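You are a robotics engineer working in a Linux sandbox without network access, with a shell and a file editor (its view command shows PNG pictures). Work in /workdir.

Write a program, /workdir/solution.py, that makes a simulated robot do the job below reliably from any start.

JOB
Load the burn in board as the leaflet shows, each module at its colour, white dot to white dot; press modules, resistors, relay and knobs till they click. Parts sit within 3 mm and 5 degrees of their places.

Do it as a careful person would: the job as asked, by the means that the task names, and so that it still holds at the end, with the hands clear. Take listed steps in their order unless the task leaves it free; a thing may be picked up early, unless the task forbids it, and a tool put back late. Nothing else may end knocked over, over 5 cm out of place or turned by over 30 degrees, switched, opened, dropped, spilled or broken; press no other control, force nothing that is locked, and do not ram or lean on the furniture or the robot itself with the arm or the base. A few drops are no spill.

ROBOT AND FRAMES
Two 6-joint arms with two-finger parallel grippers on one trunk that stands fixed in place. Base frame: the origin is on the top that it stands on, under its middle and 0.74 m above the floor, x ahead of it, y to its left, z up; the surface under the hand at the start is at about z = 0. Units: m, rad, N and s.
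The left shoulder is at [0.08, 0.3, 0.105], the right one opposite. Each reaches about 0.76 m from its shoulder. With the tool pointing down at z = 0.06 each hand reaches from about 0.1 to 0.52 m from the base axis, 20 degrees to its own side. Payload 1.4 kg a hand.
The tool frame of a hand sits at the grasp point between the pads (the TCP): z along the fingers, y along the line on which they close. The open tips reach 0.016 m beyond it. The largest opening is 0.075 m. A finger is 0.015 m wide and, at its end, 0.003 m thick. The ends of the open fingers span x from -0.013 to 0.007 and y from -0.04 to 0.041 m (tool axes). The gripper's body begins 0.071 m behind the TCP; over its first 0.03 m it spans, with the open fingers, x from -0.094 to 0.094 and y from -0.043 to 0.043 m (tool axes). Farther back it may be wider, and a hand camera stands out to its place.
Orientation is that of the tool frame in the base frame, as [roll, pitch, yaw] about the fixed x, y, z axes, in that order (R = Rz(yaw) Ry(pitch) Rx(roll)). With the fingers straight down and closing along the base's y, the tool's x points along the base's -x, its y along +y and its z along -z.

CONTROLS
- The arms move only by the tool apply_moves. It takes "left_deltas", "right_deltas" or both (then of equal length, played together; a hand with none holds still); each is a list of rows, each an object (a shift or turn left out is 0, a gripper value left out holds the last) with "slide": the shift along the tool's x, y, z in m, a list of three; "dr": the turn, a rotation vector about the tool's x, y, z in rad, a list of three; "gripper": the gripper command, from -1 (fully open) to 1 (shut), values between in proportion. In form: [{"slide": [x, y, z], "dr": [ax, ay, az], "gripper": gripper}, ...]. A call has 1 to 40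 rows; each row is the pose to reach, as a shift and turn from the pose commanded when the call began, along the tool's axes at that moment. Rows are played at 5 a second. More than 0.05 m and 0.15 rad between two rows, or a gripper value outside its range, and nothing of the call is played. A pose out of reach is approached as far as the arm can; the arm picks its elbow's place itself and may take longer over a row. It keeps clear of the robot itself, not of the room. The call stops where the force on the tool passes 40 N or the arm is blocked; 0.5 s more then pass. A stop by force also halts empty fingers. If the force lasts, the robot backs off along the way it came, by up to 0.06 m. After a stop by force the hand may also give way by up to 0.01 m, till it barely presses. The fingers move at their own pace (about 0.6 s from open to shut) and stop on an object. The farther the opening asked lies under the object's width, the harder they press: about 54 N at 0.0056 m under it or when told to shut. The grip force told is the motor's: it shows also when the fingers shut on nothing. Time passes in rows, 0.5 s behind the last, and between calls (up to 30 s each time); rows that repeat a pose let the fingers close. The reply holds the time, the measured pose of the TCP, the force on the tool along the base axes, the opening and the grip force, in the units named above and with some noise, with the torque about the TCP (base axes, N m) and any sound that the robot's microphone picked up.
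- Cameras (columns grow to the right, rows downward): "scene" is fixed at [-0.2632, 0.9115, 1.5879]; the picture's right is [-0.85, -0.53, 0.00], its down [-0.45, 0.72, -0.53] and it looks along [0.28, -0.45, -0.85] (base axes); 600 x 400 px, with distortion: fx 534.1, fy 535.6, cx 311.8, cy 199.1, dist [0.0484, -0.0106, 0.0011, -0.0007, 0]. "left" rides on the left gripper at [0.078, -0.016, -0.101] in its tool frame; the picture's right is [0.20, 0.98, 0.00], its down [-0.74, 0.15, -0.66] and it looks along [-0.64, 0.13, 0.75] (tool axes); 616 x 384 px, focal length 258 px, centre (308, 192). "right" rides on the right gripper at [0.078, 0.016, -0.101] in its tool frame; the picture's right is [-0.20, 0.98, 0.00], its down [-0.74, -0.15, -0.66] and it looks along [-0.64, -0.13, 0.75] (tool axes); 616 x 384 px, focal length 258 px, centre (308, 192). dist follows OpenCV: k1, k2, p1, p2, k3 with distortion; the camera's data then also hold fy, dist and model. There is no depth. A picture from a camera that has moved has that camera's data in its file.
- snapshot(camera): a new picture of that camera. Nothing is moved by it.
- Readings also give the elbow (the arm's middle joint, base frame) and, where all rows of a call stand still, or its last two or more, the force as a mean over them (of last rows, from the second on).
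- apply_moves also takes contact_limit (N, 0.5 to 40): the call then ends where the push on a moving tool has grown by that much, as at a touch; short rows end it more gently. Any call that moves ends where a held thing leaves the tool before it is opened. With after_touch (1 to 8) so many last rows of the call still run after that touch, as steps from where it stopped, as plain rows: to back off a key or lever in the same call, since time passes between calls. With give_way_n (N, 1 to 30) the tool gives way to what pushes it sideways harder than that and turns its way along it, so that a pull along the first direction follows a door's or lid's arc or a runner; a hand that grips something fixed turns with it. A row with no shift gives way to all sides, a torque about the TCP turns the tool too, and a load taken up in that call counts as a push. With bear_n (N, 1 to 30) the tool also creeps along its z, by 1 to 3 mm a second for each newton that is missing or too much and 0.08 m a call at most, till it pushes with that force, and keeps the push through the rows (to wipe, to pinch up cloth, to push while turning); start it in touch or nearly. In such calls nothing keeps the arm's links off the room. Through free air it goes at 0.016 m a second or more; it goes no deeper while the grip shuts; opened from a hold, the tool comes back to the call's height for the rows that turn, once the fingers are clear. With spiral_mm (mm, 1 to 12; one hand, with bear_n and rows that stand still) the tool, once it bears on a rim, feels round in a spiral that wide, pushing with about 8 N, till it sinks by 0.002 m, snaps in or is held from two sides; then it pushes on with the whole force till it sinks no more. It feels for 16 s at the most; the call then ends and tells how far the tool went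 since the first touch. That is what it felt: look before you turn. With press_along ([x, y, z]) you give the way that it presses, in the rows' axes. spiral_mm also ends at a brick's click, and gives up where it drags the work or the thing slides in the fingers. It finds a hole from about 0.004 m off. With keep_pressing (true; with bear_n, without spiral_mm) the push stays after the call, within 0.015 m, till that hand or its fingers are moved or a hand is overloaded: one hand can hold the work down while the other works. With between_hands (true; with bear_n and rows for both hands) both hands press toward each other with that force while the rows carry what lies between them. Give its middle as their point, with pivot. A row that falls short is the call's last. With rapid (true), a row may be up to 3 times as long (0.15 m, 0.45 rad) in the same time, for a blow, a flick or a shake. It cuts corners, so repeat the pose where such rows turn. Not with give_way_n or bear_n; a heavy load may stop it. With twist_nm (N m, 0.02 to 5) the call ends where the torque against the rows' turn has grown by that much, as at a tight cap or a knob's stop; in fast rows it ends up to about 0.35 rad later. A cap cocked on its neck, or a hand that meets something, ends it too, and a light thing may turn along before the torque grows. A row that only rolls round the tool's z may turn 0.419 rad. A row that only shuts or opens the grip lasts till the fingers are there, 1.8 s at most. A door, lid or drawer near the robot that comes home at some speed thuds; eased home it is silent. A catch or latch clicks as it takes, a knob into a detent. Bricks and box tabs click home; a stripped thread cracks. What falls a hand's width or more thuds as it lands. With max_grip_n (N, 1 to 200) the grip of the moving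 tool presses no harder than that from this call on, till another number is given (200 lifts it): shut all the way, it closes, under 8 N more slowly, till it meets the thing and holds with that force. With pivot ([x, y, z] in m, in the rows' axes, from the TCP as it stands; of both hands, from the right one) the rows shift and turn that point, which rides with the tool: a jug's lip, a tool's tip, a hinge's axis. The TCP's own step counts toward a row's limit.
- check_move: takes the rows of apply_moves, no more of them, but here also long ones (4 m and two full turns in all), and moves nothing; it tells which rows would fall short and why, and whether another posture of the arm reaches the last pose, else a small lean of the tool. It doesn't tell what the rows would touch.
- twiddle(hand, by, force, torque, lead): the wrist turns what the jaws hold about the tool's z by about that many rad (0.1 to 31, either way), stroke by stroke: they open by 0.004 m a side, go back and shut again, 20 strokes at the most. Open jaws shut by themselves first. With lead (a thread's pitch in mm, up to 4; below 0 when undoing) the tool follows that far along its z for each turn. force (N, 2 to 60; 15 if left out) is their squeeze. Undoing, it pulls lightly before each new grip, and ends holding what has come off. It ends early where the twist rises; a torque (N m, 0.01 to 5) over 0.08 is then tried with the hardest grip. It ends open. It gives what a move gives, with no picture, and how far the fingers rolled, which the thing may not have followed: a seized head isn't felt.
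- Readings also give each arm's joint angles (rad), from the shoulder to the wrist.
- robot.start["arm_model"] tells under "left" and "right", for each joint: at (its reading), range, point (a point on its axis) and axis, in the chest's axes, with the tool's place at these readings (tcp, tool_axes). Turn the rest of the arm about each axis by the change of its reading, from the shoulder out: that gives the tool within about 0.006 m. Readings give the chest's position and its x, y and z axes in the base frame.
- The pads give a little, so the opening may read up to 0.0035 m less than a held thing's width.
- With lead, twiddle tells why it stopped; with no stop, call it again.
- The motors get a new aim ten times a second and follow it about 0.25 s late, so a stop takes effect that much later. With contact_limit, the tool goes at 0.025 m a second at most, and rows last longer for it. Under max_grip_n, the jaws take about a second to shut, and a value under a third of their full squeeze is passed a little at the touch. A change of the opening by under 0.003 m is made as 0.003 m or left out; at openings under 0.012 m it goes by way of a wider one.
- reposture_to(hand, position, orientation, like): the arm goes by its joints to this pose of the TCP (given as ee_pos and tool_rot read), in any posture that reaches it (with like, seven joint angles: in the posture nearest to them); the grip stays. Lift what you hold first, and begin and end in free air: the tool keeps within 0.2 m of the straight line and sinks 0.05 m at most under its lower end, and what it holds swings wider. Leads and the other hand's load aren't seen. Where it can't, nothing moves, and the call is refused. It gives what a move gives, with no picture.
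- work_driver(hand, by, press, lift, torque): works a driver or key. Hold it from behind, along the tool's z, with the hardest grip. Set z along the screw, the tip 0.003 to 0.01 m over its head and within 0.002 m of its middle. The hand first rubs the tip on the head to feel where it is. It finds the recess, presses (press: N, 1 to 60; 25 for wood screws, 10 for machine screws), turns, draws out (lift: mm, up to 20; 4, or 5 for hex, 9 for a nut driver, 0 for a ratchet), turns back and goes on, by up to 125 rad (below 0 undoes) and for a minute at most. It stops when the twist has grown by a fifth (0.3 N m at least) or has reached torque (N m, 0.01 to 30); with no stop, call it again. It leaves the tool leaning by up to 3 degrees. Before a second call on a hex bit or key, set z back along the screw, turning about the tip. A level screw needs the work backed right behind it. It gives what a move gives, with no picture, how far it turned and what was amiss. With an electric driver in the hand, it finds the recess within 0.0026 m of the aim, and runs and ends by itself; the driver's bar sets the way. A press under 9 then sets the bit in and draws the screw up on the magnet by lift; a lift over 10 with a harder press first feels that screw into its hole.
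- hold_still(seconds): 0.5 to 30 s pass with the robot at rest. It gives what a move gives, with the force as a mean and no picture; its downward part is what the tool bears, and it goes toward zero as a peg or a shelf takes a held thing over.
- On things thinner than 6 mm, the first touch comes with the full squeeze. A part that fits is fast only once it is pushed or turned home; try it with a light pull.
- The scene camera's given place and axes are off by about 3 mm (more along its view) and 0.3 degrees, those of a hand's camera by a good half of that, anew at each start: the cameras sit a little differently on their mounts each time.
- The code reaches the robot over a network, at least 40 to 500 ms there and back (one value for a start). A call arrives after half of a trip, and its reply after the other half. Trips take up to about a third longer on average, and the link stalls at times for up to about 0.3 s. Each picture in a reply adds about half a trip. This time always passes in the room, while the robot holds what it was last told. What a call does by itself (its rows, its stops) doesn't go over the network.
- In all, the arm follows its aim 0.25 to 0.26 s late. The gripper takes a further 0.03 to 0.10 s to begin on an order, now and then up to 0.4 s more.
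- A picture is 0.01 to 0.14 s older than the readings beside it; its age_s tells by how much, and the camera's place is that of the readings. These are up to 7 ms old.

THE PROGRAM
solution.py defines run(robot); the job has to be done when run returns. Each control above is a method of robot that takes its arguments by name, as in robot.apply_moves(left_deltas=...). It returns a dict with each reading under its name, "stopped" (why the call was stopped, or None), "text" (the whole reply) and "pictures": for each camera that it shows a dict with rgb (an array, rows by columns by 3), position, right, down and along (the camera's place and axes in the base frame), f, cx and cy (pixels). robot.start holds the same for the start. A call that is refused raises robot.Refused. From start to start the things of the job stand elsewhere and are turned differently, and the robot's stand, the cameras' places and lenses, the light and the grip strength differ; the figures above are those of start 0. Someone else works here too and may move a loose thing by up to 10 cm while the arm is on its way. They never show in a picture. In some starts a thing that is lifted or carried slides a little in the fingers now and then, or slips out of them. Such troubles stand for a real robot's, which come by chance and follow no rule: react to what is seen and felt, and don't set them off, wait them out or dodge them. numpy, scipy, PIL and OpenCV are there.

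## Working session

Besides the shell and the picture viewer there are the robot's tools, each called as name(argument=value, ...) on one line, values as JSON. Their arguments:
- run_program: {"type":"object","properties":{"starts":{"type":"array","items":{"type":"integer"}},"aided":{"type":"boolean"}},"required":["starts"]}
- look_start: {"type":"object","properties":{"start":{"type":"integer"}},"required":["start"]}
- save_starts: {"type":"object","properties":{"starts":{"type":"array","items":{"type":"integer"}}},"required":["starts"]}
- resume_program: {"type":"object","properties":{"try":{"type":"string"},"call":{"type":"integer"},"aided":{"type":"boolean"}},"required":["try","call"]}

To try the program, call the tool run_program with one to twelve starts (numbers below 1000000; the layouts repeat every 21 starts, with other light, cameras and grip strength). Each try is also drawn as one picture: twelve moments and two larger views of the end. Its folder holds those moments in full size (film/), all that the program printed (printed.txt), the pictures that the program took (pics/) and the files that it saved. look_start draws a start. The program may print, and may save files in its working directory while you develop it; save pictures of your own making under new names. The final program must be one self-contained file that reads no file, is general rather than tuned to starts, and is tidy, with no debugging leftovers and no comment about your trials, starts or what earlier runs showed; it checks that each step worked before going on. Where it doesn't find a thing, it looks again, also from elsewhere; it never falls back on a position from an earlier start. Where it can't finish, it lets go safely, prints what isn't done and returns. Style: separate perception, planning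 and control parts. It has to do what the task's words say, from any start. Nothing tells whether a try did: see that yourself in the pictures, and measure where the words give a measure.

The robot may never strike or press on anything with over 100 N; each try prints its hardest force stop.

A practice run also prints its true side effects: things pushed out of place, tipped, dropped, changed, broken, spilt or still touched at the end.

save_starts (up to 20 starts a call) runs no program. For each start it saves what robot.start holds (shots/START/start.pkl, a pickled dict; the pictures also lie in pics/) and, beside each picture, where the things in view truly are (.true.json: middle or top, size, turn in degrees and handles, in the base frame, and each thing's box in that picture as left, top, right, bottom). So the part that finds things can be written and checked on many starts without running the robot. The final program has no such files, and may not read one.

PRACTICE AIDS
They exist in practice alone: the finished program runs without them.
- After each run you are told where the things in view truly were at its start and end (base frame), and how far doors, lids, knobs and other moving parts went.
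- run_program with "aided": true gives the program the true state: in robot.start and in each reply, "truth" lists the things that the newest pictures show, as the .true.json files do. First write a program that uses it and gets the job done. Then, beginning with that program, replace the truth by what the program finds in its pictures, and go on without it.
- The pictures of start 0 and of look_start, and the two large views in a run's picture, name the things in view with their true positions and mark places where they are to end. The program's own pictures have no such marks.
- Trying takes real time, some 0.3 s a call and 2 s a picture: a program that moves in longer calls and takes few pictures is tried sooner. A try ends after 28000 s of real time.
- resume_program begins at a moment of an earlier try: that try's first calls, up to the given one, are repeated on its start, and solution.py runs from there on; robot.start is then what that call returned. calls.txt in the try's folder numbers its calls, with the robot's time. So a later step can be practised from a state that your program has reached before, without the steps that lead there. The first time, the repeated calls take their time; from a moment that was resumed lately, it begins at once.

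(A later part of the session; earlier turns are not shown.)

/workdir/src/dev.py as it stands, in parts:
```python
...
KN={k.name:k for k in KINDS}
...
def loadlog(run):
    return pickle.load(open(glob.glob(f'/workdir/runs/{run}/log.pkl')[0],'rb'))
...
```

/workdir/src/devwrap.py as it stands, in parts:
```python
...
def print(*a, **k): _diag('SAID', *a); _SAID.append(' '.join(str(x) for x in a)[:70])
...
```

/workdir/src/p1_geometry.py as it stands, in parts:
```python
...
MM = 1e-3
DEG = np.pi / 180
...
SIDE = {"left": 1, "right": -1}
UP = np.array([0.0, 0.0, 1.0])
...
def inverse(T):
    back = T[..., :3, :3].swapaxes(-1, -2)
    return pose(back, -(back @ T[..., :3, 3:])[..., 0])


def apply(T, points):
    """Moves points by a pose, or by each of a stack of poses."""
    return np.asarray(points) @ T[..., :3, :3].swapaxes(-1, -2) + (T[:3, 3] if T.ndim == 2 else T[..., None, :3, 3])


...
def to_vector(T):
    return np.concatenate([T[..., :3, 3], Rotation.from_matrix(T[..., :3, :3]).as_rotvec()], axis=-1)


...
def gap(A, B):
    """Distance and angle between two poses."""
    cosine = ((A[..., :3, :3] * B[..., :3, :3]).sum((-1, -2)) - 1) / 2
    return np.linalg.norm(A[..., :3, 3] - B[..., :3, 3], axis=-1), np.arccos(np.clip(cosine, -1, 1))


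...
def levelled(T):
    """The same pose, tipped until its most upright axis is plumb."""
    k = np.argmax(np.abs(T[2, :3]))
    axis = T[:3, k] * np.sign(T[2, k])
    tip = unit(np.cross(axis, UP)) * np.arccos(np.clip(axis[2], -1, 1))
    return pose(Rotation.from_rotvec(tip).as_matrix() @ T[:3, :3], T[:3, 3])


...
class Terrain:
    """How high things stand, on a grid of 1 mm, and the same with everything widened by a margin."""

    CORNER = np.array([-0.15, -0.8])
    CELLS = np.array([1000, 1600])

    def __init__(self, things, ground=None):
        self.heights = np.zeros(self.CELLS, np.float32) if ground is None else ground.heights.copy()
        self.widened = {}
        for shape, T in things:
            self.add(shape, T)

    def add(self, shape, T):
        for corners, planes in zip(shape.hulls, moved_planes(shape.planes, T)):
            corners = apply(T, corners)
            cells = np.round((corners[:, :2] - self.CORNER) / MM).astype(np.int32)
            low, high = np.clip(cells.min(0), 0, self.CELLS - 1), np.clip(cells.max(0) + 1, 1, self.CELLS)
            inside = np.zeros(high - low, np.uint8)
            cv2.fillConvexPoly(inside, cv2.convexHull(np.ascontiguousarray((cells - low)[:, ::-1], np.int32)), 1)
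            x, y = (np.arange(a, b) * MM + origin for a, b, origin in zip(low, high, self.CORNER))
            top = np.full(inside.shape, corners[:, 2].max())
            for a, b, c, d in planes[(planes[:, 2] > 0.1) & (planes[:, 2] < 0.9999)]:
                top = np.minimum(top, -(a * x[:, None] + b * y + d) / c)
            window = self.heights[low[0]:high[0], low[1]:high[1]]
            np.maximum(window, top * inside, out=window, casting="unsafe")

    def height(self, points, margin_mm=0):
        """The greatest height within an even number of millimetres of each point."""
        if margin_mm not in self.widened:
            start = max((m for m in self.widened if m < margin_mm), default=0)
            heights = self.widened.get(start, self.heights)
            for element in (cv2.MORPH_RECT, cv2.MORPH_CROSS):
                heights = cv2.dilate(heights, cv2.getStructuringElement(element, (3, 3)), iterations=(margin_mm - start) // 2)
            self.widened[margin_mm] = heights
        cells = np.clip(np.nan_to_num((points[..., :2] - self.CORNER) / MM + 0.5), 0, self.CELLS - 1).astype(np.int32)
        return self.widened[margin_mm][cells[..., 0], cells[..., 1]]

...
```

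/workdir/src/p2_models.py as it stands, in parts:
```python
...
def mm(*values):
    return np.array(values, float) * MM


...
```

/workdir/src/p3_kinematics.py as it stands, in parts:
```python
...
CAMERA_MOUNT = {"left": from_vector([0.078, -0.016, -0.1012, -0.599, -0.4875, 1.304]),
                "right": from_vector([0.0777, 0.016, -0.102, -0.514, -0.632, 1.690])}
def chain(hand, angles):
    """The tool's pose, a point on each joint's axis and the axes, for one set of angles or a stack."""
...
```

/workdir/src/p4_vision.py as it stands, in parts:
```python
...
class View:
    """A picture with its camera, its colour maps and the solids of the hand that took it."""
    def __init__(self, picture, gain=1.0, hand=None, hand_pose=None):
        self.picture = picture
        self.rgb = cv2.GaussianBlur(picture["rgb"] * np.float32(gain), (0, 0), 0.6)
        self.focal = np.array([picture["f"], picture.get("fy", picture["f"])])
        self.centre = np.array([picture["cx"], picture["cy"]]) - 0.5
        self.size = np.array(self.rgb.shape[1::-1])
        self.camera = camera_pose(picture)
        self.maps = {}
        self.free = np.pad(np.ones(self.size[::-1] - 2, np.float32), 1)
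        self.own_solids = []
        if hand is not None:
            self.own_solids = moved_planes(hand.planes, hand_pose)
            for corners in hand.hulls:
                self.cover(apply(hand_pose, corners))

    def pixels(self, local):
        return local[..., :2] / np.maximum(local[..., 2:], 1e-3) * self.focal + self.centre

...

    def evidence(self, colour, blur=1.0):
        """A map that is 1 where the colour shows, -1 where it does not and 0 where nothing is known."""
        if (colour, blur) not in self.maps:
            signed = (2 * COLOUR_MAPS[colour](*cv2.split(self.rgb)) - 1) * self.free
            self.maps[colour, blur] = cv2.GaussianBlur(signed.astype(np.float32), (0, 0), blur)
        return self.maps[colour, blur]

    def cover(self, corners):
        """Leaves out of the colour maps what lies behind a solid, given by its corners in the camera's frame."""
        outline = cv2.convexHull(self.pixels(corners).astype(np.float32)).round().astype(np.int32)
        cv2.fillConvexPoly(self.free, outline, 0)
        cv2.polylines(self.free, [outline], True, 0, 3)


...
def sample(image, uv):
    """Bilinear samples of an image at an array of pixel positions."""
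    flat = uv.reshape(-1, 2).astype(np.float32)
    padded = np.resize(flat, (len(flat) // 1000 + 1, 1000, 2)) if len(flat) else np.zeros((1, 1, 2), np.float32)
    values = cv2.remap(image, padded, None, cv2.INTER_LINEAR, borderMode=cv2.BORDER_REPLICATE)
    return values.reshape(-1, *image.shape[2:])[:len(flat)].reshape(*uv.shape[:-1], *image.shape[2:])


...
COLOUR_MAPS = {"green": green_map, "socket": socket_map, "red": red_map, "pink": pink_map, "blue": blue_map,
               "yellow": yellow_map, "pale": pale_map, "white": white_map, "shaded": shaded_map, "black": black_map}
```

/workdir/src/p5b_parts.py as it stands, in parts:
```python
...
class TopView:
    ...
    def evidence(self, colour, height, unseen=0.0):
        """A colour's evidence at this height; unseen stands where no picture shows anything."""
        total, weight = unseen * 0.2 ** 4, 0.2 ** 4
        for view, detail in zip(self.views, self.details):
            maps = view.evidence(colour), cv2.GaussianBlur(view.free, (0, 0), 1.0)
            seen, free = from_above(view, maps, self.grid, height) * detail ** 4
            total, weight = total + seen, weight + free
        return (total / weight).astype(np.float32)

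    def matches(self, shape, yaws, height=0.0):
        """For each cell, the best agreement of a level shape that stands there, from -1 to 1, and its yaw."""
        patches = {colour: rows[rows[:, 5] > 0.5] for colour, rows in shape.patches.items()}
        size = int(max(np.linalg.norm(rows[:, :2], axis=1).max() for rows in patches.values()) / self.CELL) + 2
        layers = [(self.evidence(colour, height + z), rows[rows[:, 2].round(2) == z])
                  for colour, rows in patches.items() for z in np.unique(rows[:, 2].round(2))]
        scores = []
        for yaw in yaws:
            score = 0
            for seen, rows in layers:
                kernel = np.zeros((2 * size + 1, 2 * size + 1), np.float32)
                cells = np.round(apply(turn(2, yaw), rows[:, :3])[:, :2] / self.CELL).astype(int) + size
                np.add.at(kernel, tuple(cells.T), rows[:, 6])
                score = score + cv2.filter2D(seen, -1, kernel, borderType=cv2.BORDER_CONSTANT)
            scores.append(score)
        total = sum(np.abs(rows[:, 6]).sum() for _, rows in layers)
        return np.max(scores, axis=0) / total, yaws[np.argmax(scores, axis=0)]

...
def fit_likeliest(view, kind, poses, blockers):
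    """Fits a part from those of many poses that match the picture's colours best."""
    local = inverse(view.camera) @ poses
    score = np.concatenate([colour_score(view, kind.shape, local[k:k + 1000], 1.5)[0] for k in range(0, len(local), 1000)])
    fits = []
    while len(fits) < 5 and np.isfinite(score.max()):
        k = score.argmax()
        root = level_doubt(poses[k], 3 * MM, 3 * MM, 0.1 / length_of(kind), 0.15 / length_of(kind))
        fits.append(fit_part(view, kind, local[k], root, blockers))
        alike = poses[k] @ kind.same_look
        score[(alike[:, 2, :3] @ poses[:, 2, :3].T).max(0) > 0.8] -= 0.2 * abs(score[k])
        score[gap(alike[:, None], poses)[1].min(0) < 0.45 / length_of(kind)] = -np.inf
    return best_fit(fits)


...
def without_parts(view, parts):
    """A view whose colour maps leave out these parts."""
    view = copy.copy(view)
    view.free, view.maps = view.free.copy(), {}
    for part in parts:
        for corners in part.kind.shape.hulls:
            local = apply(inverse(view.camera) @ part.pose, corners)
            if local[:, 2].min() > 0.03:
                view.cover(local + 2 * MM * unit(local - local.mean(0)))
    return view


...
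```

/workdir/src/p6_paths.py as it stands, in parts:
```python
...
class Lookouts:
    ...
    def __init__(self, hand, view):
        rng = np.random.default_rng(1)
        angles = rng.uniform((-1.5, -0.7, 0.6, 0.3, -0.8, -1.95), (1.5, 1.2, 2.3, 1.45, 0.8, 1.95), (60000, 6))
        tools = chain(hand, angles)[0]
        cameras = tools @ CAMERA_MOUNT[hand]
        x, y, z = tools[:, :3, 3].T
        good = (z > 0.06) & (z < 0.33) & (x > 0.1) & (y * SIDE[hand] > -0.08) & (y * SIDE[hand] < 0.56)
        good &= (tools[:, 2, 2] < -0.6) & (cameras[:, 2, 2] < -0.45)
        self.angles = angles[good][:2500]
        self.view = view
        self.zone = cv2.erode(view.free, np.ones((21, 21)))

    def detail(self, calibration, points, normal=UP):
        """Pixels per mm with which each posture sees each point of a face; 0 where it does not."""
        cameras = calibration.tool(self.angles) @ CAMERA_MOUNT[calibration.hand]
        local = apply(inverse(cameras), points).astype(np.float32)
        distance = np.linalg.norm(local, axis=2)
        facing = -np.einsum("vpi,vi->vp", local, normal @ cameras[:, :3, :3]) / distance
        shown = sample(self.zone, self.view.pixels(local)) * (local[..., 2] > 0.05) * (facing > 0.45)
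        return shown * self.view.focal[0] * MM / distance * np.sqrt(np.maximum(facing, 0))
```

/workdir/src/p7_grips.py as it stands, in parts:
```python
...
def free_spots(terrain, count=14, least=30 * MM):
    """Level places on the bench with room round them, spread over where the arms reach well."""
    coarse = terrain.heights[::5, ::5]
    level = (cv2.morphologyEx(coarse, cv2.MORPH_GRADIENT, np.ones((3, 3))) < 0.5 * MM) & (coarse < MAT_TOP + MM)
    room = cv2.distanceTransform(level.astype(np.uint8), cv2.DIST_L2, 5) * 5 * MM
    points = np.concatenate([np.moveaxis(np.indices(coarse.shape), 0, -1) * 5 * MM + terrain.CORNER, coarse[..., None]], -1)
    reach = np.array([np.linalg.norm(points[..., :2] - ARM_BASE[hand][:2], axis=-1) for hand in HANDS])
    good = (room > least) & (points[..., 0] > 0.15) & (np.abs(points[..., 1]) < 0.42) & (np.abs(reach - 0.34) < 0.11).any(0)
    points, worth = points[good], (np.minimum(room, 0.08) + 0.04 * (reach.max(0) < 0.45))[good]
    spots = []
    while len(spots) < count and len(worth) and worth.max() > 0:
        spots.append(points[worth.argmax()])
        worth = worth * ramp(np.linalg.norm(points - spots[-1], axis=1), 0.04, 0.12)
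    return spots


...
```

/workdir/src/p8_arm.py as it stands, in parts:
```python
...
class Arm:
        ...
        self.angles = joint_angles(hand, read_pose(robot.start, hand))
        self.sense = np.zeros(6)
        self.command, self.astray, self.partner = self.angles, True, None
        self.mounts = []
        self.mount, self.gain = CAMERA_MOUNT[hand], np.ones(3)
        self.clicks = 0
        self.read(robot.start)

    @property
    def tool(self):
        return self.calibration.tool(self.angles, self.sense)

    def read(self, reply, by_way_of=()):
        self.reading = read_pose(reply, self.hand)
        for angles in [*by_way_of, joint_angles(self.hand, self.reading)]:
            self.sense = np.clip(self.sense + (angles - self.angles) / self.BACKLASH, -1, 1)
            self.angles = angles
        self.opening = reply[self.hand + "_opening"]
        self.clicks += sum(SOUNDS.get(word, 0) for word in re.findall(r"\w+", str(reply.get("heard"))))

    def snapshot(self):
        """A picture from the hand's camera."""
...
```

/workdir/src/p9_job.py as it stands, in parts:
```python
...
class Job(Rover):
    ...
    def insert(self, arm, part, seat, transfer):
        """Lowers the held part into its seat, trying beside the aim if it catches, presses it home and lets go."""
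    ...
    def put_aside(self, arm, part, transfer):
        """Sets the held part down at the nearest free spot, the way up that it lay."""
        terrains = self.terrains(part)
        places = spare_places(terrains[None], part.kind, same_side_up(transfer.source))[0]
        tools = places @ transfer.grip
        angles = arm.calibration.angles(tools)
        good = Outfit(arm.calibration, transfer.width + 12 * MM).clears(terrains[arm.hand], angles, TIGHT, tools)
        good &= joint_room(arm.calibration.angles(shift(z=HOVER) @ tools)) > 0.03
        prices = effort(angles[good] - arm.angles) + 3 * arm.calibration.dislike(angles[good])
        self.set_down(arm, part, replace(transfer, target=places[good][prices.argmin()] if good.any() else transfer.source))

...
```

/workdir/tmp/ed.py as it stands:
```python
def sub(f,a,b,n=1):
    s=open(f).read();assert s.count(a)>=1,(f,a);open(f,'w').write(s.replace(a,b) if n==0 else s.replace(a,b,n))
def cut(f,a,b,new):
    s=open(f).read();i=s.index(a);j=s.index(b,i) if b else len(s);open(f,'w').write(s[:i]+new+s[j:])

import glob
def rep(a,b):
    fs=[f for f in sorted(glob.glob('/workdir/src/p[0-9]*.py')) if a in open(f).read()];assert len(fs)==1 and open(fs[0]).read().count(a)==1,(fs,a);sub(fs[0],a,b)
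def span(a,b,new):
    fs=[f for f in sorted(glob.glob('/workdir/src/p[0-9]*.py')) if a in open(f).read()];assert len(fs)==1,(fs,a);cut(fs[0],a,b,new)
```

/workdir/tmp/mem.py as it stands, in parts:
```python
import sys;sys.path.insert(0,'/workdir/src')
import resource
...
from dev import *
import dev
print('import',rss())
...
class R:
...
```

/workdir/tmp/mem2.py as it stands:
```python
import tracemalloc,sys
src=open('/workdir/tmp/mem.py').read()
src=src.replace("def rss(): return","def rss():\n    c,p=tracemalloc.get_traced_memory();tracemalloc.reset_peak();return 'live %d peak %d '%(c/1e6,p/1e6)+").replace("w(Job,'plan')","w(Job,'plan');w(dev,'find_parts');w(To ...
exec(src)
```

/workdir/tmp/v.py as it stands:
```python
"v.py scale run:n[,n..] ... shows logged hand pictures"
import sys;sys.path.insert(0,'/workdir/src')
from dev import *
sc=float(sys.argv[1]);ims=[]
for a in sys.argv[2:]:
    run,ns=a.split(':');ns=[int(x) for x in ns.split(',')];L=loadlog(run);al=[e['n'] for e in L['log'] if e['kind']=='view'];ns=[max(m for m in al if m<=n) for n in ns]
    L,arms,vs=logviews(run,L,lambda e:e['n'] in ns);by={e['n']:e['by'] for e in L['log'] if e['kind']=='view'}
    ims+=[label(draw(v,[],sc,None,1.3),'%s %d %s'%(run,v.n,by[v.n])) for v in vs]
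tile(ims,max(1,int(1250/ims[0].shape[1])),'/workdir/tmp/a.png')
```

```bash
cd /workdir; PYTHONPATH=tmp python - <<'E'
from ed import *
rep('''        self.picture = picture
        self.rgb = cv2.GaussianBlur(picture["rgb"] * np.float32(gain), (0, 0), 0.6)
''','''        View.rgb.fget.cache_clear()
        View.evidence.cache_clear()
        self.picture, self.gain = picture, np.float32(gain)
''')
rep("np.array(self.rgb.shape[1::-1])","np.array(picture[\"rgb\"].shape[1::-1])")
rep('''        self.maps = {}
        self.free = np.pad(np.ones(self.size[::-1] - 2, np.float32), 1)''','''        self.free = np.pad(np.ones(self.size[::-1] - 2, np.uint8), 1)''')
rep('''    def pixels(self, local):''','''    @property
    @lru_cache(maxsize=2)
    def rgb(self):
        return cv2.GaussianBlur(self.picture["rgb"] * self.gain, (0, 0), 0.6)

    def pixels(self, local):''')
span('    def evidence(self, colour, blur=1.0):','    def cover(','''    @lru_cache(maxsize=24)
    def evidence(self, colour, blur=1.0):
        """A map that is 1 where the colour shows, -1 where it does not and 0 where nothing is known."""
        signed = (2 * COLOUR_MAPS[colour](*cv2.split(self.rgb)) - 1) * self.free
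        return cv2.GaussianBlur(signed.astype(np.float32), (0, 0), blur)

''')
rep("cv2.GaussianBlur(view.free, (0, 0), 1.0)","cv2.GaussianBlur(np.float32(view.free), (0, 0), 1.0)")
rep("view.free, view.maps = view.free.copy(), {}","view.free = view.free.copy()")
rep("local[k:k + 1000], 1.5)[0] for k in range(0, len(local), 1000)]","local[k:k + 250], 1.5)[0] for k in range(0, len(local), 250)]")
# terrain in tenths of a millimetre
rep("    CELLS = np.array([1000, 1600])\n","    CELLS = np.array([1000, 1600])\n    STEP = 0.1 * MM\n")
rep("np.zeros(self.CELLS, np.float32) if ground","np.zeros(self.CELLS, np.int16) if ground")
rep('np.maximum(window, top * inside, out=window, casting="unsafe")','np.maximum(window, np.round(np.maximum(top, 0) * inside / self.STEP), out=window, casting="unsafe")')
rep("return self.widened[margin_mm][cells[..., 0], cells[..., 1]]","return self.widened[margin_mm][cells[..., 0], cells[..., 1]] * self.STEP")
rep("coarse = terrain.heights[::5, ::5]","coarse = terrain.heights[::5, ::5] * terrain.STEP")
rep('''        cameras = calibration.tool(self.angles) @ CAMERA_MOUNT[calibration.hand]
        local = apply(inverse(cameras), points).astype(np.float32)
        distance = np.linalg.norm(local, axis=2)
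        facing = -np.einsum("vpi,vi->vp", local, normal @ cameras[:, :3, :3]) / distance
        shown = sample(self.zone, self.view.pixels(local)) * (local[..., 2] > 0.05) * (facing > 0.45)
        return shown * self.view.focal[0] * MM / distance * np.sqrt(np.maximum(facing, 0))
''','''        details = []
        for cameras in np.array_split(calibration.tool(self.angles) @ CAMERA_MOUNT[calibration.hand], 20):
            local = apply(inverse(cameras), points)
            distance = np.linalg.norm(local, axis=2)
            facing = -np.einsum("vpi,vi->vp", local, normal @ cameras[:, :3, :3]) / distance
            shown = sample(self.zone, self.view.pixels(local)) * (local[..., 2] > 0.05) * (facing > 0.45)
            details.append(np.float32(shown * self.view.focal[0] * MM / distance * np.sqrt(np.maximum(facing, 0))))
        return np.concatenate(details)
''')
E
python - <<'E'
import sys;sys.path.insert(0,'/workdir/src')
from dev import *
rng = np.random.default_rng(1);hand='left'
angles = rng.uniform((-1.5, -0.7, 0.6, 0.3, -0.8, -1.95), (1.5, 1.2, 2.3, 1.45, 0.8, 1.95), (60000, 6))
tools = chain(hand, angles)[0];cameras = tools @ CAMERA_MOUNT[hand];x, y, z = tools[:, :3, 3].T
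good = (z > 0.06) & (z < 0.33) & (x > 0.1) & (y * SIDE[hand] > -0.08) & (y * SIDE[hand] < 0.56)
good &= (tools[:, 2, 2] < -0.6) & (cameras[:, 2, 2] < -0.45);print(good.sum(),np.flatnonzero(good)[2500])
E
python tmp/mem2.py; grep -n "def hidden" -A18 src/p1_geometry.py
```

```text
5920 25346
import live 0 peak 0 100/98
log live 0 peak 0 110/108
init live 1 peak 74 145/190
study_board live 8 peak 81 141/203 8.5s
sweep live 12 peak 94 183/216 3.7s
study_board live 19 peak 87 171/216 7.3s
sweep live 22 peak 106 198/228 4.3s
best_match live 61 peak 98 223/228 1.1s
best_match live 63 peak 185 232/304 0.6s
board_seats live 63 peak 69 232/304 0.4s
find_parts live 77 peak 215 262/334 2.9s
find_parts live 76 peak 144 232/334 4.4s
find_parts live 76 peak 144 240/334 4.1s
find_parts live 81 peak 105 240/334 1.1s
find_parts live 77 peak 108 242/334 3.1s
find_parts live 79 peak 105 242/334 2.9s
collect live 66 peak 79 242/334 21.0s
plan live 48 peak 159 240/337 12.6s
plan live 48 peak 160 240/339 11.1s
plan live 49 peak 175 240/358 6.0s
plan live 49 peak 78 257/358 0.5s
216:def hidden(points, eye, planes, skin=0.3 * MM):
217-    """Which points a convex solid hides from the eye."""
218-    result = np.zeros(len(points), bool)
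219-    for solid in planes:
220-        at_point = points @ solid[:, :3].T + solid[:, 3] + skin
221-        at_eye = solid[:, :3] @ eye + solid[:, 3] + skin
222-        near = np.flatnonzero(~(at_point[:, at_eye > 0] > 0).any(1))
223-        at_point = at_point[near]
224-        crossing = at_point / (at_point - at_eye + 1e-12)
225-        enter = np.where(at_point > 0, crossing, 0).max(1, initial=0)
226-        leave = np.where(at_eye > 0, crossing, 1).min(1, initial=1)
227-        result[near[enter < leave]] = True
228-    return result
229-
230-
231-class Terrain:
232-    """How high things stand, on a grid of 1 mm, and the same with everything widened by a margin."""
233-
234-    CORNER = np.array([-0.15, -0.8])
```

```bash
cd /workdir; PYTHONPATH=tmp python - <<'E'
from ed import *
rep('''        scores = []
        for yaw in yaws:''','''        best, best_yaw = -np.inf, 0.0
        for yaw in yaws:''')
rep('''            scores.append(score)
        total = sum(np.abs(rows[:, 6]).sum() for _, rows in layers)
        return np.max(scores, axis=0) / total, yaws[np.argmax(scores, axis=0)]''','''            best, best_yaw = np.maximum(best, score), np.where(score > best, yaw, best_yaw)
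        return best / sum(np.abs(rows[:, 6]).sum() for _, rows in layers), best_yaw''')
rep("(60000, 6))","(25000, 6))")
rep("angles[good][:2500]","angles[good]")
E
sed -i "s/w(Job,'plan');w(dev/w(Job,'plan');w(Job,'terrains');w(TransferPlanner,'solve');w(TransferPlanner,'add_spots');w(dev/" tmp/mem2.py; python tmp/mem2.py | tail -n +3; python tmp/mem.py | tail -5
```

```text
init live 1 peak 31 121/144
terrains live 10 peak 44 127/158 0.1s
terrains live 22 peak 55 150/177 0.1s
terrains live 23 peak 78 149/196 0.0s
terrains live 24 peak 78 152/200 0.0s
study_board live 8 peak 80 141/202 8.5s
terrains live 31 peak 64 205/202 0.1s
terrains live 29 peak 87 205/219 0.1s
terrains live 31 peak 86 205/219 0.1s
terrains live 32 peak 87 205/219 0.1s
terrains live 34 peak 89 205/219 0.1s
terrains live 35 peak 90 205/219 0.1s
terrains live 36 peak 92 169/219 0.1s
sweep live 11 peak 93 185/219 3.7s
terrains live 21 peak 54 185/219 0.0s
terrains live 44 peak 77 172/219 0.0s
terrains live 33 peak 66 162/219 0.0s
terrains live 26 peak 85 184/219 0.0s
terrains live 27 peak 78 184/219 0.0s
study_board live 18 peak 79 169/219 7.4s
terrains live 46 peak 79 171/219 0.1s
terrains live 45 peak 98 170/219 0.1s
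terrains live 46 peak 97 172/219 0.1s
terrains live 48 peak 98 174/219 0.1s
terrains live 49 peak 100 176/220 0.1s
terrains live 50 peak 101 181/222 0.1s
terrains live 52 peak 103 179/225 0.1s
sweep live 22 peak 104 195/225 4.5s
best_match live 61 peak 73 201/225 1.1s
best_match live 63 peak 74 202/225 0.6s
board_seats live 63 peak 69 202/225 0.4s
find_parts live 76 peak 107 236/230 2.9s
find_parts live 76 peak 144 237/279 4.5s
find_parts live 76 peak 144 236/279 4.0s
find_parts live 80 peak 104 239/279 1.0s
find_parts live 76 peak 108 244/279 3.0s
find_parts live 78 peak 104 244/279 3.1s
collect live 66 peak 78 244/279 21.1s
terrains live 55 peak 66 244/279 0.0s
solve live 57 peak 119 259/296 0.0s
add_spots live 91 peak 118 303/296 0.4s
solve live 137 peak 159 332/324 12.3s
plan live 47 peak 137 272/324 13.0s
terrains live 57 peak 59 272/324 0.0s
solve live 57 peak 61 272/324 0.0s
add_spots live 92 peak 120 305/324 0.4s
solve live 137 peak 160 331/324 11.3s
plan live 47 peak 137 231/324 11.8s
terrains live 57 peak 59 231/324 0.0s
solve live 58 peak 121 231/324 0.0s
add_spots live 93 peak 122 307/324 0.4s
solve live 139 peak 174 356/347 6.0s
plan live 49 peak 139 231/347 6.7s
terrains live 58 peak 60 231/347 0.0s
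solve live 75 peak 78 249/347 0.4s
plan live 49 peak 75 249/347 0.5s
collect 241/279 12.8s
plan 238/332 4.6s
plan 238/334 4.2s
plan 238/353 2.9s
plan 256/353 0.2s
```

```bash
cd /workdir; cat > tmp/q5.py <<'E'
"held pose vs plan at each sight"
import sys;sys.path.insert(0,'/workdir/src')
from dev import *
import re
for run in sys.argv[1:]:
    bad=[int(l.split()[0]) for l in open(f'/workdir/runs/{run}/diag.txt') if 'slid too far' in l]
    if not bad: continue
    L=loadlog(run);V={e['n']:e for e in L['log'] if e['kind']=='view'};rows=[]
    for e in L['log']:
        if e['kind']=='plan' and e['transfer']: P=e;rows=[]
        if e['kind']=='fit' and e['f']=='fit_held':
            t=P['transfer'];H=V[e['n']]['mount']@e['pose'];d=to_vector(t['target']@inverse(H)@inverse(t['grip'])@inverse(t['target'])) 
            tip=apply(t['target']@inverse(H),mm(0,0,14))-apply(t['target']@t['grip'],mm(0,0,14))
            rows.append('%d tip%s rot%s q%.2f'%(e['n'],(tip/MM).round(1),(d[3:]/DEG).round(0),e['quality']))
            if e['n'] in bad: print(run[4:],e['what'],'w%.0f'%(t['width']/MM),'src z %.1f tilt %.0f'%(t['source'][2,3]/MM,gap(t['source'],levelled(t['source']))[1]/DEG),'tipz %.1f'%(apply(inverse(P['board'])@t['target']@t['grip'],mm(0,0,14))[2]/MM),' | '.join(rows))
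E
python tmp/q5.py 017_start{16,17,18,19,44,46} | sed 's/  */ /g'; grep -n "def hand_shape" -A28 src/p2_models.py
```

```text
start16 red module w40 src z 14.5 tilt 0 tipz 13.0 453 tip[-0.1 -2.9 -3.1] rot[-0. -0. 0.] q0.78 | 457 tip[ 0.1 -1.9 -4.3] rot[-1. -0. 0.] q0.79
start17 blue module w40 src z 14.5 tilt 0 tipz 12.0 441 tip[-0. -1.9 -2.4] rot[-1. -0. -0.] q0.72 | 446 tip[-0.2 -3.2 -4.1] rot[-1. -0. -0.] q0.76
start18 blue module w26 src z 8.5 tilt 0 tipz 12.0 525 tip[ 0.8 0.3 -3.1] rot[ 0. -0. -0.] q0.86 | 533 tip[ 0.9 0.4 -3.4] rot[ 0. -0. -0.] q0.86
start19 blue module w26 src z 9.8 tilt 13 tipz 12.0 350 tip[ 1.9 0.1 -4.1] rot[-0. -4. -0.] q0.78
start44 blue module w26 src z 10.2 tilt 9 tipz 12.0 448 tip[ 1.6 0.3 -1.9] rot[ 0. -3. -0.] q0.72 | 456 tip[ 1.8 0.4 -3.5] rot[-0. -1. -0.] q0.78
start46 red module w40 src z 13.0 tilt 11 tipz 12.0 554 tip[ 0. 0.8 -1.9] rot[-0. 0. -0.] q0.81 | 561 tip[ 0.2 1.5 -3.7] rot[-1. 0. -0.] q0.83
63:def hand_shape(opening_mm):
64-    """The gripper in its tool frame; its edges are the outline of the fingers as its camera sees them."""
65-    hand = Shape(2.5 * MM)
66-    sections = [(14.4, -6, 2.6), (-13, -29, 7.4), (-52, -68, 23.7), (-72, -94, 28)]
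67-    for side in (-1, 1):
68-        def point(x, out, z):
69-            return mm(x, side * (opening_mm / 2 + out), z)
70-
71-        for pair in zip(sections, sections[1:]):
72-            hand.solid([point(x, out, z) for z, back, thick in pair for x in (6.6, back) for out in (0, thick)])
73-        outer = [point(6.43, 2.57, 13.66), point(6.43, 7.37, -12.99), point(6.43, 23.66, -52)]
74-        inner = [point(6.43, 0, 14.31), point(-5.17, 0, 14.31), point(-20.23, 0.11, -3), point(-44.87, 1.9, -30)]
75-        for corners, outward in ((outer, side), (inner, -side)):
76-            for a, b in zip(corners, corners[1:]):
77-                hand.line(a, b, (1, 0, 0), out=(0, outward, 0), step=1)
78-    hand.block(rectangle(*mm(-42.5, 0, 103, 86)), -0.12, -0.06)
79-    return hand
80-
81-
82-@dataclass
83-class Lettering:
84-    """A line of print on a part: its frame, with z out of the face, and its half length and height."""
85-    text: str
86-    frame: np.ndarray
87-    half: np.ndarray
88-
89-
90-@dataclass(eq=False)
91-class Kind:
```

```bash
cd /workdir; cat > tmp/q6.py <<'E'
"first-sight offsets; split into arm miss at the grip and the rest"
import sys;sys.path.insert(0,'/workdir/src')
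from dev import *
import collections
R=collections.defaultdict(list)
for run in sys.argv[1:]:
    L=loadlog(run);V={e['n']:e for e in L['log'] if e['kind']=='view'};first=False;seen=None;shut=None
    for e in L['log']:
        if e['kind']=='plan' and e['transfer']: P=e;first=True;shut=None
        if e['kind']=='fit' and e['f']=='refit_loose' and (seen is None or seen[0]!=e['n'] or e['quality']+e['match']>seen[2]): seen=e['n'],e['camera']@e['pose'],e['quality']+e['match']
        if e['kind']=='send' and e['by']=='set_fingers' and shut is None and first: shut=e['tool']
        if e['kind']=='fit' and e['f']=='fit_held' and first and shut is not None:
            first=False;t=P['transfer'];H=V[e['n']]['mount']@e['pose']
            tipp=lambda T:apply(T,mm(0,0,14));Rr=t['source'][:3,:3]
            tot=(Rr@(tipp(inverse(H))-tipp(t['grip'])))[2]/MM;arm=(tipp(shut)-tipp(seen[1]@t['onset']))[2]/MM
            R[e['what'].split()[-1]+V[e['n']]['hand'][0]].append((tot,arm,tot-arm,(seen[1][2,3]-t['source'][2,3])/MM))
for w,r in sorted(R.items()):
    r=np.array(r);print(w,len(r),'tot,arm,rest,seenz: med',np.median(r,0).round(1),'p10',np.percentile(r,10,0).round(1),'p90',np.percentile(r,90,0).round(1),'corr rest/seenz %.2f'%np.corrcoef(r[:,2],r[:,3])[0,1])
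E
python tmp/q6.py 017_start{16,17,18,19,44,45,46,47} | sed 's/  */ /g'
```

```text
knobl 3 tot,arm,rest,seenz: med [0.5 0.1 0.4 0.1] p10 [-0.1 -0.1 -0. 0.1] p90 [0.6 0.1 0.5 0.2] corr rest/seenz 0.45
knobr 30 tot,arm,rest,seenz: med [ 0.1 0.3 -0.1 -0.1] p10 [-0.5 -0.6 -1.2 -0.5] p90 [0.8 1.1 0.8 0.4] corr rest/seenz 0.07
modulel 62 tot,arm,rest,seenz: med [-0.1 0.2 -0.3 -0.6] p10 [-2. -0.5 -1.8 -1.8] p90 [0.9 0.7 0.8 0. ] corr rest/seenz -0.12
moduler 16 tot,arm,rest,seenz: med [ 0.1 -0.1 -0.1 1. ] p10 [-1.9 -1.1 -0.9 0.2] p90 [0.8 0.5 1.1 1.4] corr rest/seenz 0.19
relayl 2 tot,arm,rest,seenz: med [-0.1 -0.1 0.1 0.9] p10 [-0.2 -0.3 -0.3 0.5] p90 [0.1 0. 0.4 1.2] corr rest/seenz -1.00
relayr 17 tot,arm,rest,seenz: med [ 0.1 -0.2 -0.1 -0. ] p10 [-0.6 -0.5 -0.7 -0.4] p90 [0.5 0.5 0.8 1.1] corr rest/seenz -0.10
resistorl 63 tot,arm,rest,seenz: med [ 0.1 0.1 0.1 -0.3] p10 [-0.5 -0.6 -0.8 -1.3] p90 [1.1 0.7 1.5 0.8] corr rest/seenz 0.64
resistorr 25 tot,arm,rest,seenz: med [0. 0.1 0.1 0.2] p10 [-0.8 -0.9 -1.3 -0.4] p90 [1. 0.9 1. 1.2] corr rest/seenz 0.23
sinkl 1 tot,arm,rest,seenz: med [ 0. 0.1 -0.1 -0.5] p10 [ 0. 0.1 -0.1 -0.5] p90 [ 0. 0.1 -0.1 -0.5] corr rest/seenz nan
sinkr 15 tot,arm,rest,seenz: med [ 0.1 0.3 -0.3 -0.6] p10 [-0.8 -0.4 -0.7 -1.6] p90 [ 1. 0.7 0.5 -0.1] corr rest/seenz -0.73
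numpy/lib/_function_base_impl.py:3057: RuntimeWarning: Degrees of freedom <= 0 for slice
  c = cov(x, y, rowvar, dtype=dtype)
numpy/lib/_function_base_impl.py:2914: RuntimeWarning: divide by zero encountered in divide
  c *= np.true_divide(1, fact)
numpy/lib/_function_base_impl.py:2914: RuntimeWarning: invalid value encountered in multiply
  c *= np.true_divide(1, fact)
```

```bash
cd /workdir; awk '$1>=100 && $1<=200' runs/017_start17/diag.txt | cut -c1-150; echo; awk '$1>=280 && $1<=345' runs/017_start45/diag.txt | cut -c1-150; echo;  awk '$1>=582 && $1<=665' runs/017_start44/diag.txt | cut -c1-150; python tmp/v.py 1 017_start17:171 017_start45:313,316 017_start44:584
```

```text
108  pick resistor left at 0.630 0.259 0.005 tilt 40>40 w28 cost 5.6 final 0 l0.60+1.0 l0.65+0.9
113   down at 0.155 -0.120 h0.58+0.7
114 SAID resistor 2: no clear way for the right arm
122  pick resistor right at 0.155 -0.123 0.006 tilt 45>35 w28 cost 3.7 final 0 l0.77+0.9
127   down at 0.280 -0.400 h0.95+0.9
133  pick resistor right at 0.279 -0.399 0.014 tilt 10>10 w12 cost 1.7 final 1 l0.78+0.9
143   lined up held moved 1.2mm 1.4deg, board off 1.0mm h0.76+0.3 B0.84/631 h0.73+0.5 B0.84/635
150   pressed 4 steps
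161   lined up held moved 0.1mm 0.2deg, board off 1.4mm h0.75+0.5 B0.85/617 h0.74+0.5 B0.83/629
168   pressed 4 steps
171 resistor 2: clicked 0 home 0 B0.85/713 s0.48+0.9
171 SAID resistor 2: the resistor is not home
181  pick resistor left at 0.419 -0.017 0.039 tilt 20>20 w12 cost 2.1 final 1 l0.66+1.0

288  pick resistor left at 0.418 0.356 0.019 tilt 10>10 w12 cost 1.7 final 1 l0.75+0.8
303   lined up held moved 2.0mm 1.3deg, board off 2.2mm h0.82+0.5 B0.81/453 h0.76+0.5 B0.55/313
310   pressed 4 steps
323    call apply_moves {'stopped': 'stopped in row 4 (left hand): the arm was blocked (hand on something outside); the commanded pose is now the meas
323   pressed 4 steps B0.82/474 s0.87+0.5 B0.84/960
324   tap False
324 resistor 4: clicked 0 home 0
324 SAID resistor 4: the resistor is not home
336  pick resistor left at 0.425 0.004 0.037 tilt 35>45 w12 cost 3.5 final 0 l0.85+1.0 l0.74+0.9
341   down at 0.155 0.135 h0.86+0.9

591  pick blue module left at 0.462 0.092 0.009 tilt 5>5 w40 cost 3.1 final 1 l0.63+0.5 l0.63+0.5
591 SAID blue module 4: the fingers did not close on the blue module
596   search blue module -> 4
606  pick blue module left at 0.464 0.077 0.008 tilt 10>10 w26 cost 3.3 final 1 l0.73+0.7
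615   lined up held moved 0.4mm 1.1deg, board off 2.1mm h0.76+0.6 B0.65/791
627   lined up held moved 0.3mm 0.3deg, board off 2.6mm h0.79+0.5 B0.66/806
638   lined up held moved 0.2mm 0.3deg, board off 1.7mm h0.78+0.5 B0.65/770
643 blue module 4: clicked 1 home 1
643   no plan red module [0.508 0.237 0.009]
643 SAID red module 4: no red module is found within reach
647   search red module -> 4
656  pick red module left at 0.511 0.240 0.008 tilt 19>25 w26 cost 3.6 final 0 l0.71+0.7
661   down at 0.155 -0.100 h0.73+0.6
```

View /workdir/tmp/a.png

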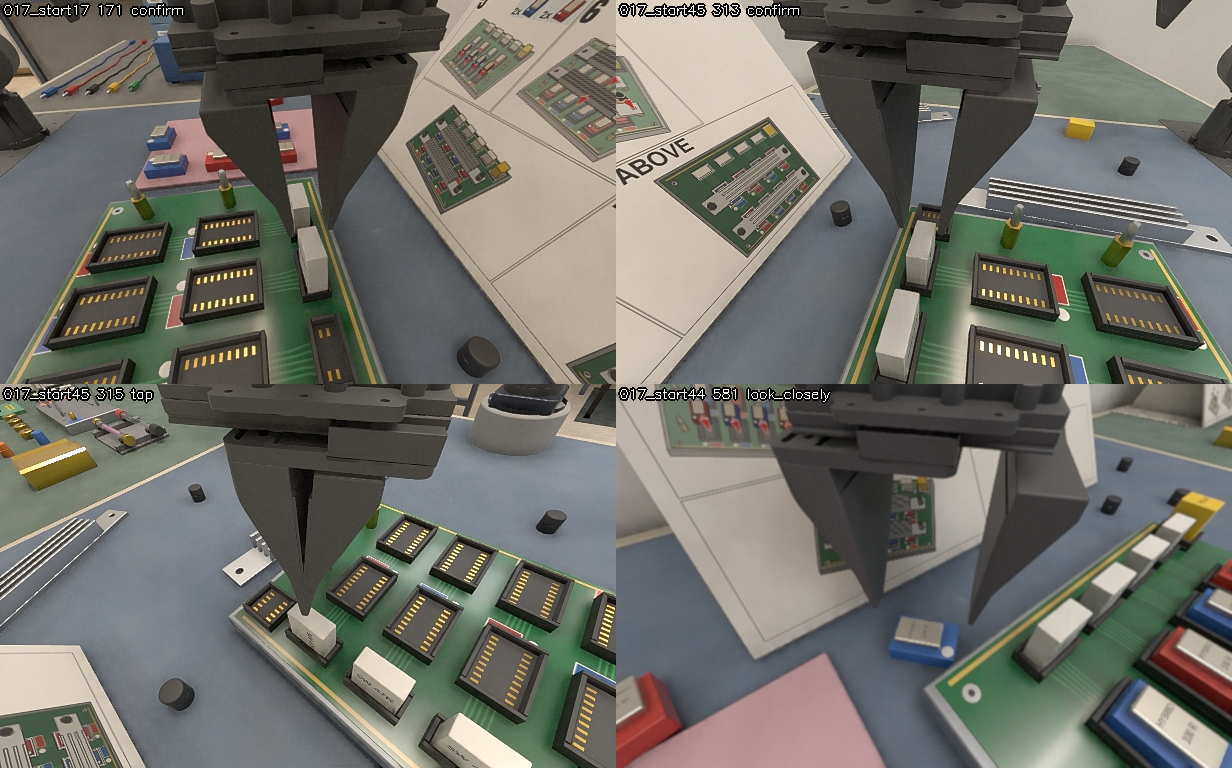

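```bash
cd /workdir; cat > tmp/q7.py <<'E'
import sys;sys.path.insert(0,'/workdir/src')
from dev import *
for a in sys.argv[1:]:
    run,lo,hi=a.split(':');L=loadlog(run);S={e['n']:e for e in L['log'] if e['kind']=='send'};print(run)
    for e in L['log']:
        if e['kind']=='call' and int(lo)<=e['n']<=int(hi):
            r=e['reply'];s=S.get(e['n'])
            if s: print(e['n'],s['by'][:6],(apply(s['tool'],mm(0,0,14))/MM).round(1),np.round(s['force']),round(s['opening']/MM,1),r.get('heard') or '',end=' | ')
            else: print('\n',e['n'],[(t['centre'],t['tilt'],t.get('yaw',t.get('turn'))) for t in r.get('truth') or [] if 'resistor' in t['name'] and t['centre'][2]>.03])
E
python tmp/q7.py 017_start17:140:172 017_start45:298:330 | sed 's/  */ /g'
```

```text
017_start17
140 nudge [417.9 -15.9 39.1] [ 0. -0. -1.] 11.2 | 141 nudge [417.8 -15.9 39.3] [-0. 0. -0.] 11.2 | 142 nudge [417.1 -15.6 39.1] [-1. -1. -1.] 11.2 | 143 nudge [417.5 -15.4 39.2] [-2. -1. -1.] 11.2 | 144 follow [417.5 -16.5 34.9] [4. 4. 4.] 11.2 | 145 ease_t [417.2 -16.6 34.1] [4. 4. 8.] 11.2 | 146 ease_t [417.1 -16.8 32.7] [ 4. 2. 13.] 10.9 | 147 ease_t [416.7 -17. 31.6] [ 3. 3. 18.] 10.9 | 148 ease_t [416.5 -16.7 30.9] [-0. 0. 19.] 10.9 | 149 ease_t [415.3 -17.5 28.7] [-2. 0. 25.] 10.9 | 150 ease_t [417.2 -17.1 34.6] [-4. -4. -2.] 10.9 | 151 follow [417.6 -13.4 43.1] [-6. -4. -1.] 10.9 | 
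 152 [([0.417, -0.005, 0.051], 1, 90.0), ([0.418, 0.042, 0.038], 0, 90.0)]
153 follow [418.9 -16.8 39.7] [4. 3. 2.] 10.9 | 154 nudge [418.4 -16.2 39.4] [1. 1. 1.] 10.9 | 
 155 [([0.418, -0.008, 0.046], 1, 90.0), ([0.418, 0.042, 0.038], 0, 90.0)]
156 nudge [417. -15. 38.9] [-0. -1. -0.] 10.9 | 157 nudge [417.4 -15.4 39.4] [ 1. 1. -2.] 10.9 | 158 nudge [418. -15.7 39.1] [-0. 1. -0.] 10.9 | 159 nudge [418.1 -15.8 39.2] [-3. -2. -2.] 10.9 | 160 nudge [417.9 -16. 39.2] [-3. -2. -1.] 10.9 | 161 nudge [417.3 -15.2 39.1] [-1. -0. -1.] 10.9 | 162 follow [417. -16.5 35. ] [3. 4. 2.] 10.9 | 163 ease_t [416.8 -16.2 34.3] [3. 2. 5.] 10.9 | 164 ease_t [416. -15.8 33. ] [ 4. 3. 12.] 10.9 | 165 ease_t [415.6 -16.2 31.5] [-1. -0. 14.] 10.9 | 166 ease_t [415.5 -16.3 30.8] [ 2. 2. 21.] 10.9 | 167 ease_t [414.2 -17.2 28.7] [ 2. 2. 25.] 10.9 | 168 ease_t [416.1 -16.4 34.6] [-3. -2. -2.] 10.9 | 169 set_fi [416.5 -16.1 35. ] [-1. -2. -2.] 17.9 | 170 follow [416.1 -15.9 70.5] [-6. -4. -2.] 17.9 | 
 171 [([0.418, -0.007, 0.041], 9, 91.0), ([0.418, 0.042, 0.038], 0, 90.0)]
172 follow [ 169.9 -353.1 135.6] [2. 1. 2.] 17.9 | 017_start45

 298 [([0.419, 0.0, 0.046], 90, -47.0), ([0.418, 0.046, 0.038], 0, -90.0), ([0.418, 0.094, 0.038], 0, -90.0)]
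299 follow [424.7 3.8 43.6] [-6. 6. -2.] 11.1 | 300 nudge [425.1 4.4 39.4] [-2. 1. 0.] 11.1 | 301 nudge [424.3 2.9 39.8] [-0. -0. -0.] 11.1 | 302 nudge [425.5 4.5 39.9] [ 4. -2. 0.] 11.1 | 303 nudge [424.7 4.1 39.9] [-1. 1. -0.] 11.1 | 304 follow [424.6 5.3 30.9] [ 6. -4. 3.] 11.1 | 305 ease_t [424.2 5.5 29.8] [ 1. -2. 4.] 11.1 | 306 ease_t [423.5 5. 29. ] [ 1. -2. 10.] 11.1 | 307 ease_t [422.9 5.4 28. ] [-2. 2. 13.] 11.1 | 308 ease_t [422.7 5.7 27.3] [-2. 1. 18.] 11.1 | 309 ease_t [421.7 6.7 25.4] [ 2. -3. 26.] 11.1 | 310 ease_t [424.2 5.5 29.9] [ 0. 0. -1.] 11.1 | 311 set_fi [424.9 6.3 30.1] [ 4. -2. 0.] 18.1 | 312 follow [423.3 6.1 64.1] [-6. 4. -3.] 18.1 | 
 313 [([0.418, -0.002, 0.038], 90, 90.0), ([0.418, 0.046, 0.038], 0, -90.0), ([0.418, 0.094, 0.038], 0, -90.0)]
314 follow [424.8 3.5 66.6] [ 3. -4. 2.] 0.0 | 
 315 [([0.418, -0.002, 0.038], 90, 90.0), ([0.418, 0.046, 0.038], 0, -90.0), ([0.418, 0.094, 0.038], 0, -90.0)]
316 follow [425.5 3.6 53.9] [ 5. -4. 1.] 0.0 | 317 nudge [424.6 2.8 56.5] [ 3. -3. 1.] 0.0 | 318 follow [425.5 3.6 53.3] [ 1. -0. 2.] 0.0 | 319 ease_t [423.2 3.7 49.7] [ 1. -1. 16.] 0.0 | 320 ease_t [422. 4.9 47.7] [ 2. -0. 20.] 0.0 | 321 ease_t [420.5 5.6 45.9] [-2. 2. 23.] 0.0 | 322 ease_t [419.5 5.9 41.2] [ 1. 1. 27.] 0.0 | 323 ease_t [422.9 3.4 49.7] [ 1. -0. 8.] 0.0 | 324 follow [418.7 7.1 74.8] [-4. 4. -2.] 0.0 | 
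 325 [([0.418, -0.002, 0.038], 90, 91.0), ([0.418, 0.046, 0.038], 0, -90.0), ([0.418, 0.094, 0.038], 0, -90.0)]
326 follow [377.4 -42.7 85.3] [-0. 1. 1.] 74.9 | 
 327 [([0.418, -0.002, 0.038], 90, 91.0), ([0.418, 0.046, 0.038], 0, -90.0), ([0.418, 0.094, 0.038], 0, -90.0)]
328 follow [423.3 5.1 66.2] [ 5. -4. 2.] 26.0 | 
 329 [([0.418, -0.002, 0.038], 90, 91.0), ([0.418, 0.046, 0.038], 0, -90.0), ([0.418, 0.094, 0.038], 0, -90.0)]
330 follow [424.4 6.2 55.4] [ 4. -2. 1.] 26.0 | 
```

```bash
cd /workdir; cat > tmp/q8.py <<'E'
"sideways drift of the foot in each descent"
import sys;sys.path.insert(0,'/workdir/src')
from dev import *
import collections
R=collections.defaultdict(list);T=[]
for run in sys.argv[1:]:
    L=loadlog(run);V={e['n']:e for e in L['log'] if e['kind']=='view'};H=B=None;S=[e for e in L['log'] if e['kind']=='send'];idx={id(e):i for i,e in enumerate(S)};last={}
    for e in L['log']:
        if e['kind']=='call':
            for t in e['reply'].get('truth') or []:
                if 'resistor' in t['name'] and abs(t['centre'][2]-.038)<.0006: last[round(t['centre'][1]/.024)]=t['tilt']
        if e['kind']=='plan' and e['transfer']: P=e;seq=[];H=None
        if e['kind']=='fit' and e['f']=='fit_held': H=V[e['n']]['mount']@e['pose'];w=e['what']
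        if e['kind']=='fit' and e['f']=='fit_loaded_board': B=e['camera']@e['pose']
        if e['kind']=='send' and e['by']=='ease_to' and S[idx[id(e)]-1]['by']=='follow' and H is not None and B is not None and e['opening']>.005:
            inb=inverse(P['board'])@P['transfer']['target'];f=apply(inverse(inb),inb[:3,3]-KN[w].half[2]*UP);i=idx[id(e)]
            at=lambda s:(apply(inverse(B)@s['tool']@H,f)-apply(inb,f))/MM
            g=i-2-(KN[w].entry>8*MM);miss=at(e)[2]>.45*KN[w].entry/MM
            if not seq: R[w.split()[-1]].append(seq)
            seq.append((at(S[g])[:2],at(S[i-1])[:2],miss,at(S[i-2])[:2]))
    T.append(list(last.values()))
print(T)
for w,r in R.items():
    a=[s[0] for s in r];hit=np.array([np.r_[x[0],x[1]] for x in a if not x[2]]);print(w,len(a),'hit rms gate/land',np.sqrt((hit**2).mean(0)).round(1))
    for s in r:
        if s[0][2]: print('   ',' ; '.join('%s>%s%s%s'%(x[0].round(1),x[3].round(1) if w in('sink','knob') else '',x[1].round(1),'X' if x[2] else '') for x in s[:4]))
E
python tmp/q8.py 017_start{16,17,18,19,44,45,46,47} | sed 's/  */ /g; s/\[ /[/g; s/ \]/]/g'
```

```text
[[0, 0, 0, 0], [0, 0, 0, 0], [90, 0, 0, 0, 90, 0], [0, 90, 0, 0, 0], [90, 0, 0, 0, 0], [0, 0, 0, 0], [0, 0, 0, 0], [0, 0, 0, 0]]
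resistor 34 hit rms gate/land [0.4 0.3 0.7 0.8]
 [0.1 -0.4]>[-0.2 -0.8]X ; [-0.7 1.9]>[-1.3 2.9]X ; [1.1 0.3]>[0.4 1.]
relay 8 hit rms gate/land [0.3 0.1 0.5 1.]
 [0. 0.]>[-0.4 -0.6]X ; [0. 0.2]>[-0.5 1.4]X ; [0.3 0.7]>[0.8 1.7]X ; [-1.2 -0.4]>[-2. 1.7]X
module 64 hit rms gate/land [0.3 0.3 0.6 0.6]
 [-0.1 -0.1]>[1.4 0.2]X ; [0.2 0.]>[0.6 0.7]X ; [0.7 -0.6]>[1.3 -1.2]X ; [-1. 0.3]>[-2. -0.4]
 [-0.2 0.2]>[-0.9 -0.1]X ; [-0.2 0.1]>[0.1 -0.4]
 [0. 0.1]>[0.4 0.6]X ; [0.8 -1.1]>[1.1 -0.3]X ; [1.5 -1.]>[0.7 -1.4]
 [-0. 0.2]>[1.3 0.4]X ; [-0.4 0.2]>[-0.1 -0.2]
 [0.3 0.]>[2. -0.6]X ; [0.2 0.2]>[0.1 -1.]
sink 16 hit rms gate/land [0.6 0.4 0.7 0.6]
 [1.3 -1.2]>[0.3 -0.1][-0.2 -0.2]X ; [-0.5 0.6]>[-1.9 -0.1][-2.6 0.1]
 [0.4 0.2]>[-1.1 0.8][-1.3 0.6]X ; [0.4 0.2]>[2. -0.4][1. -0.2]
 [0.1 0.2]>[-0.4 0.6][0. 0.9]X ; [-0.5 0.5]>[-2. -0.][-1. 1.1]
knob 32 hit rms gate/land [0.3 0.3 0.5 0.5]
 [0.3 -0.3]>[0.6 -2.2][1.1 -2.2]X ; [0.1 -0.2]>[0.7 0.][0.3 -0.2]
 [-0.3 -0.1]>[0.3 -0.4][0.5 -0.5]X ; [0. 0.1]>[-0.4 1.][-0.3 0.4]
 [0.4 -0.3]>[0.9 -1.4][1.3 -1.4]X ; [0.2 -0.3]>[0.1 0.7][-0.2 0.4]
 [-1.2 -0.8]>[-2.2 -1.4][-1.4 -0.2]X ; [-0.1 -0.3]>[0.3 0.8][-0.4 0.3]
 [0.1 -0.1]>[2.6 -0.1][2.3 -0.5]X ; [0.2 -0.4]>[-0.5 0.3][-0.6 0.1]
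 [-0.2 0.2]>[-0.1 -0.9][0.5 -0.8]X ; [0.1 0.]>[0.3 -1.1][1. -0.7]X ; [0.9 0.1]>[1.7 -1.2][1.4 -1.5]X ; [-1.1 0.1]>[-0.4 0.4][-0.8 -0.]
```

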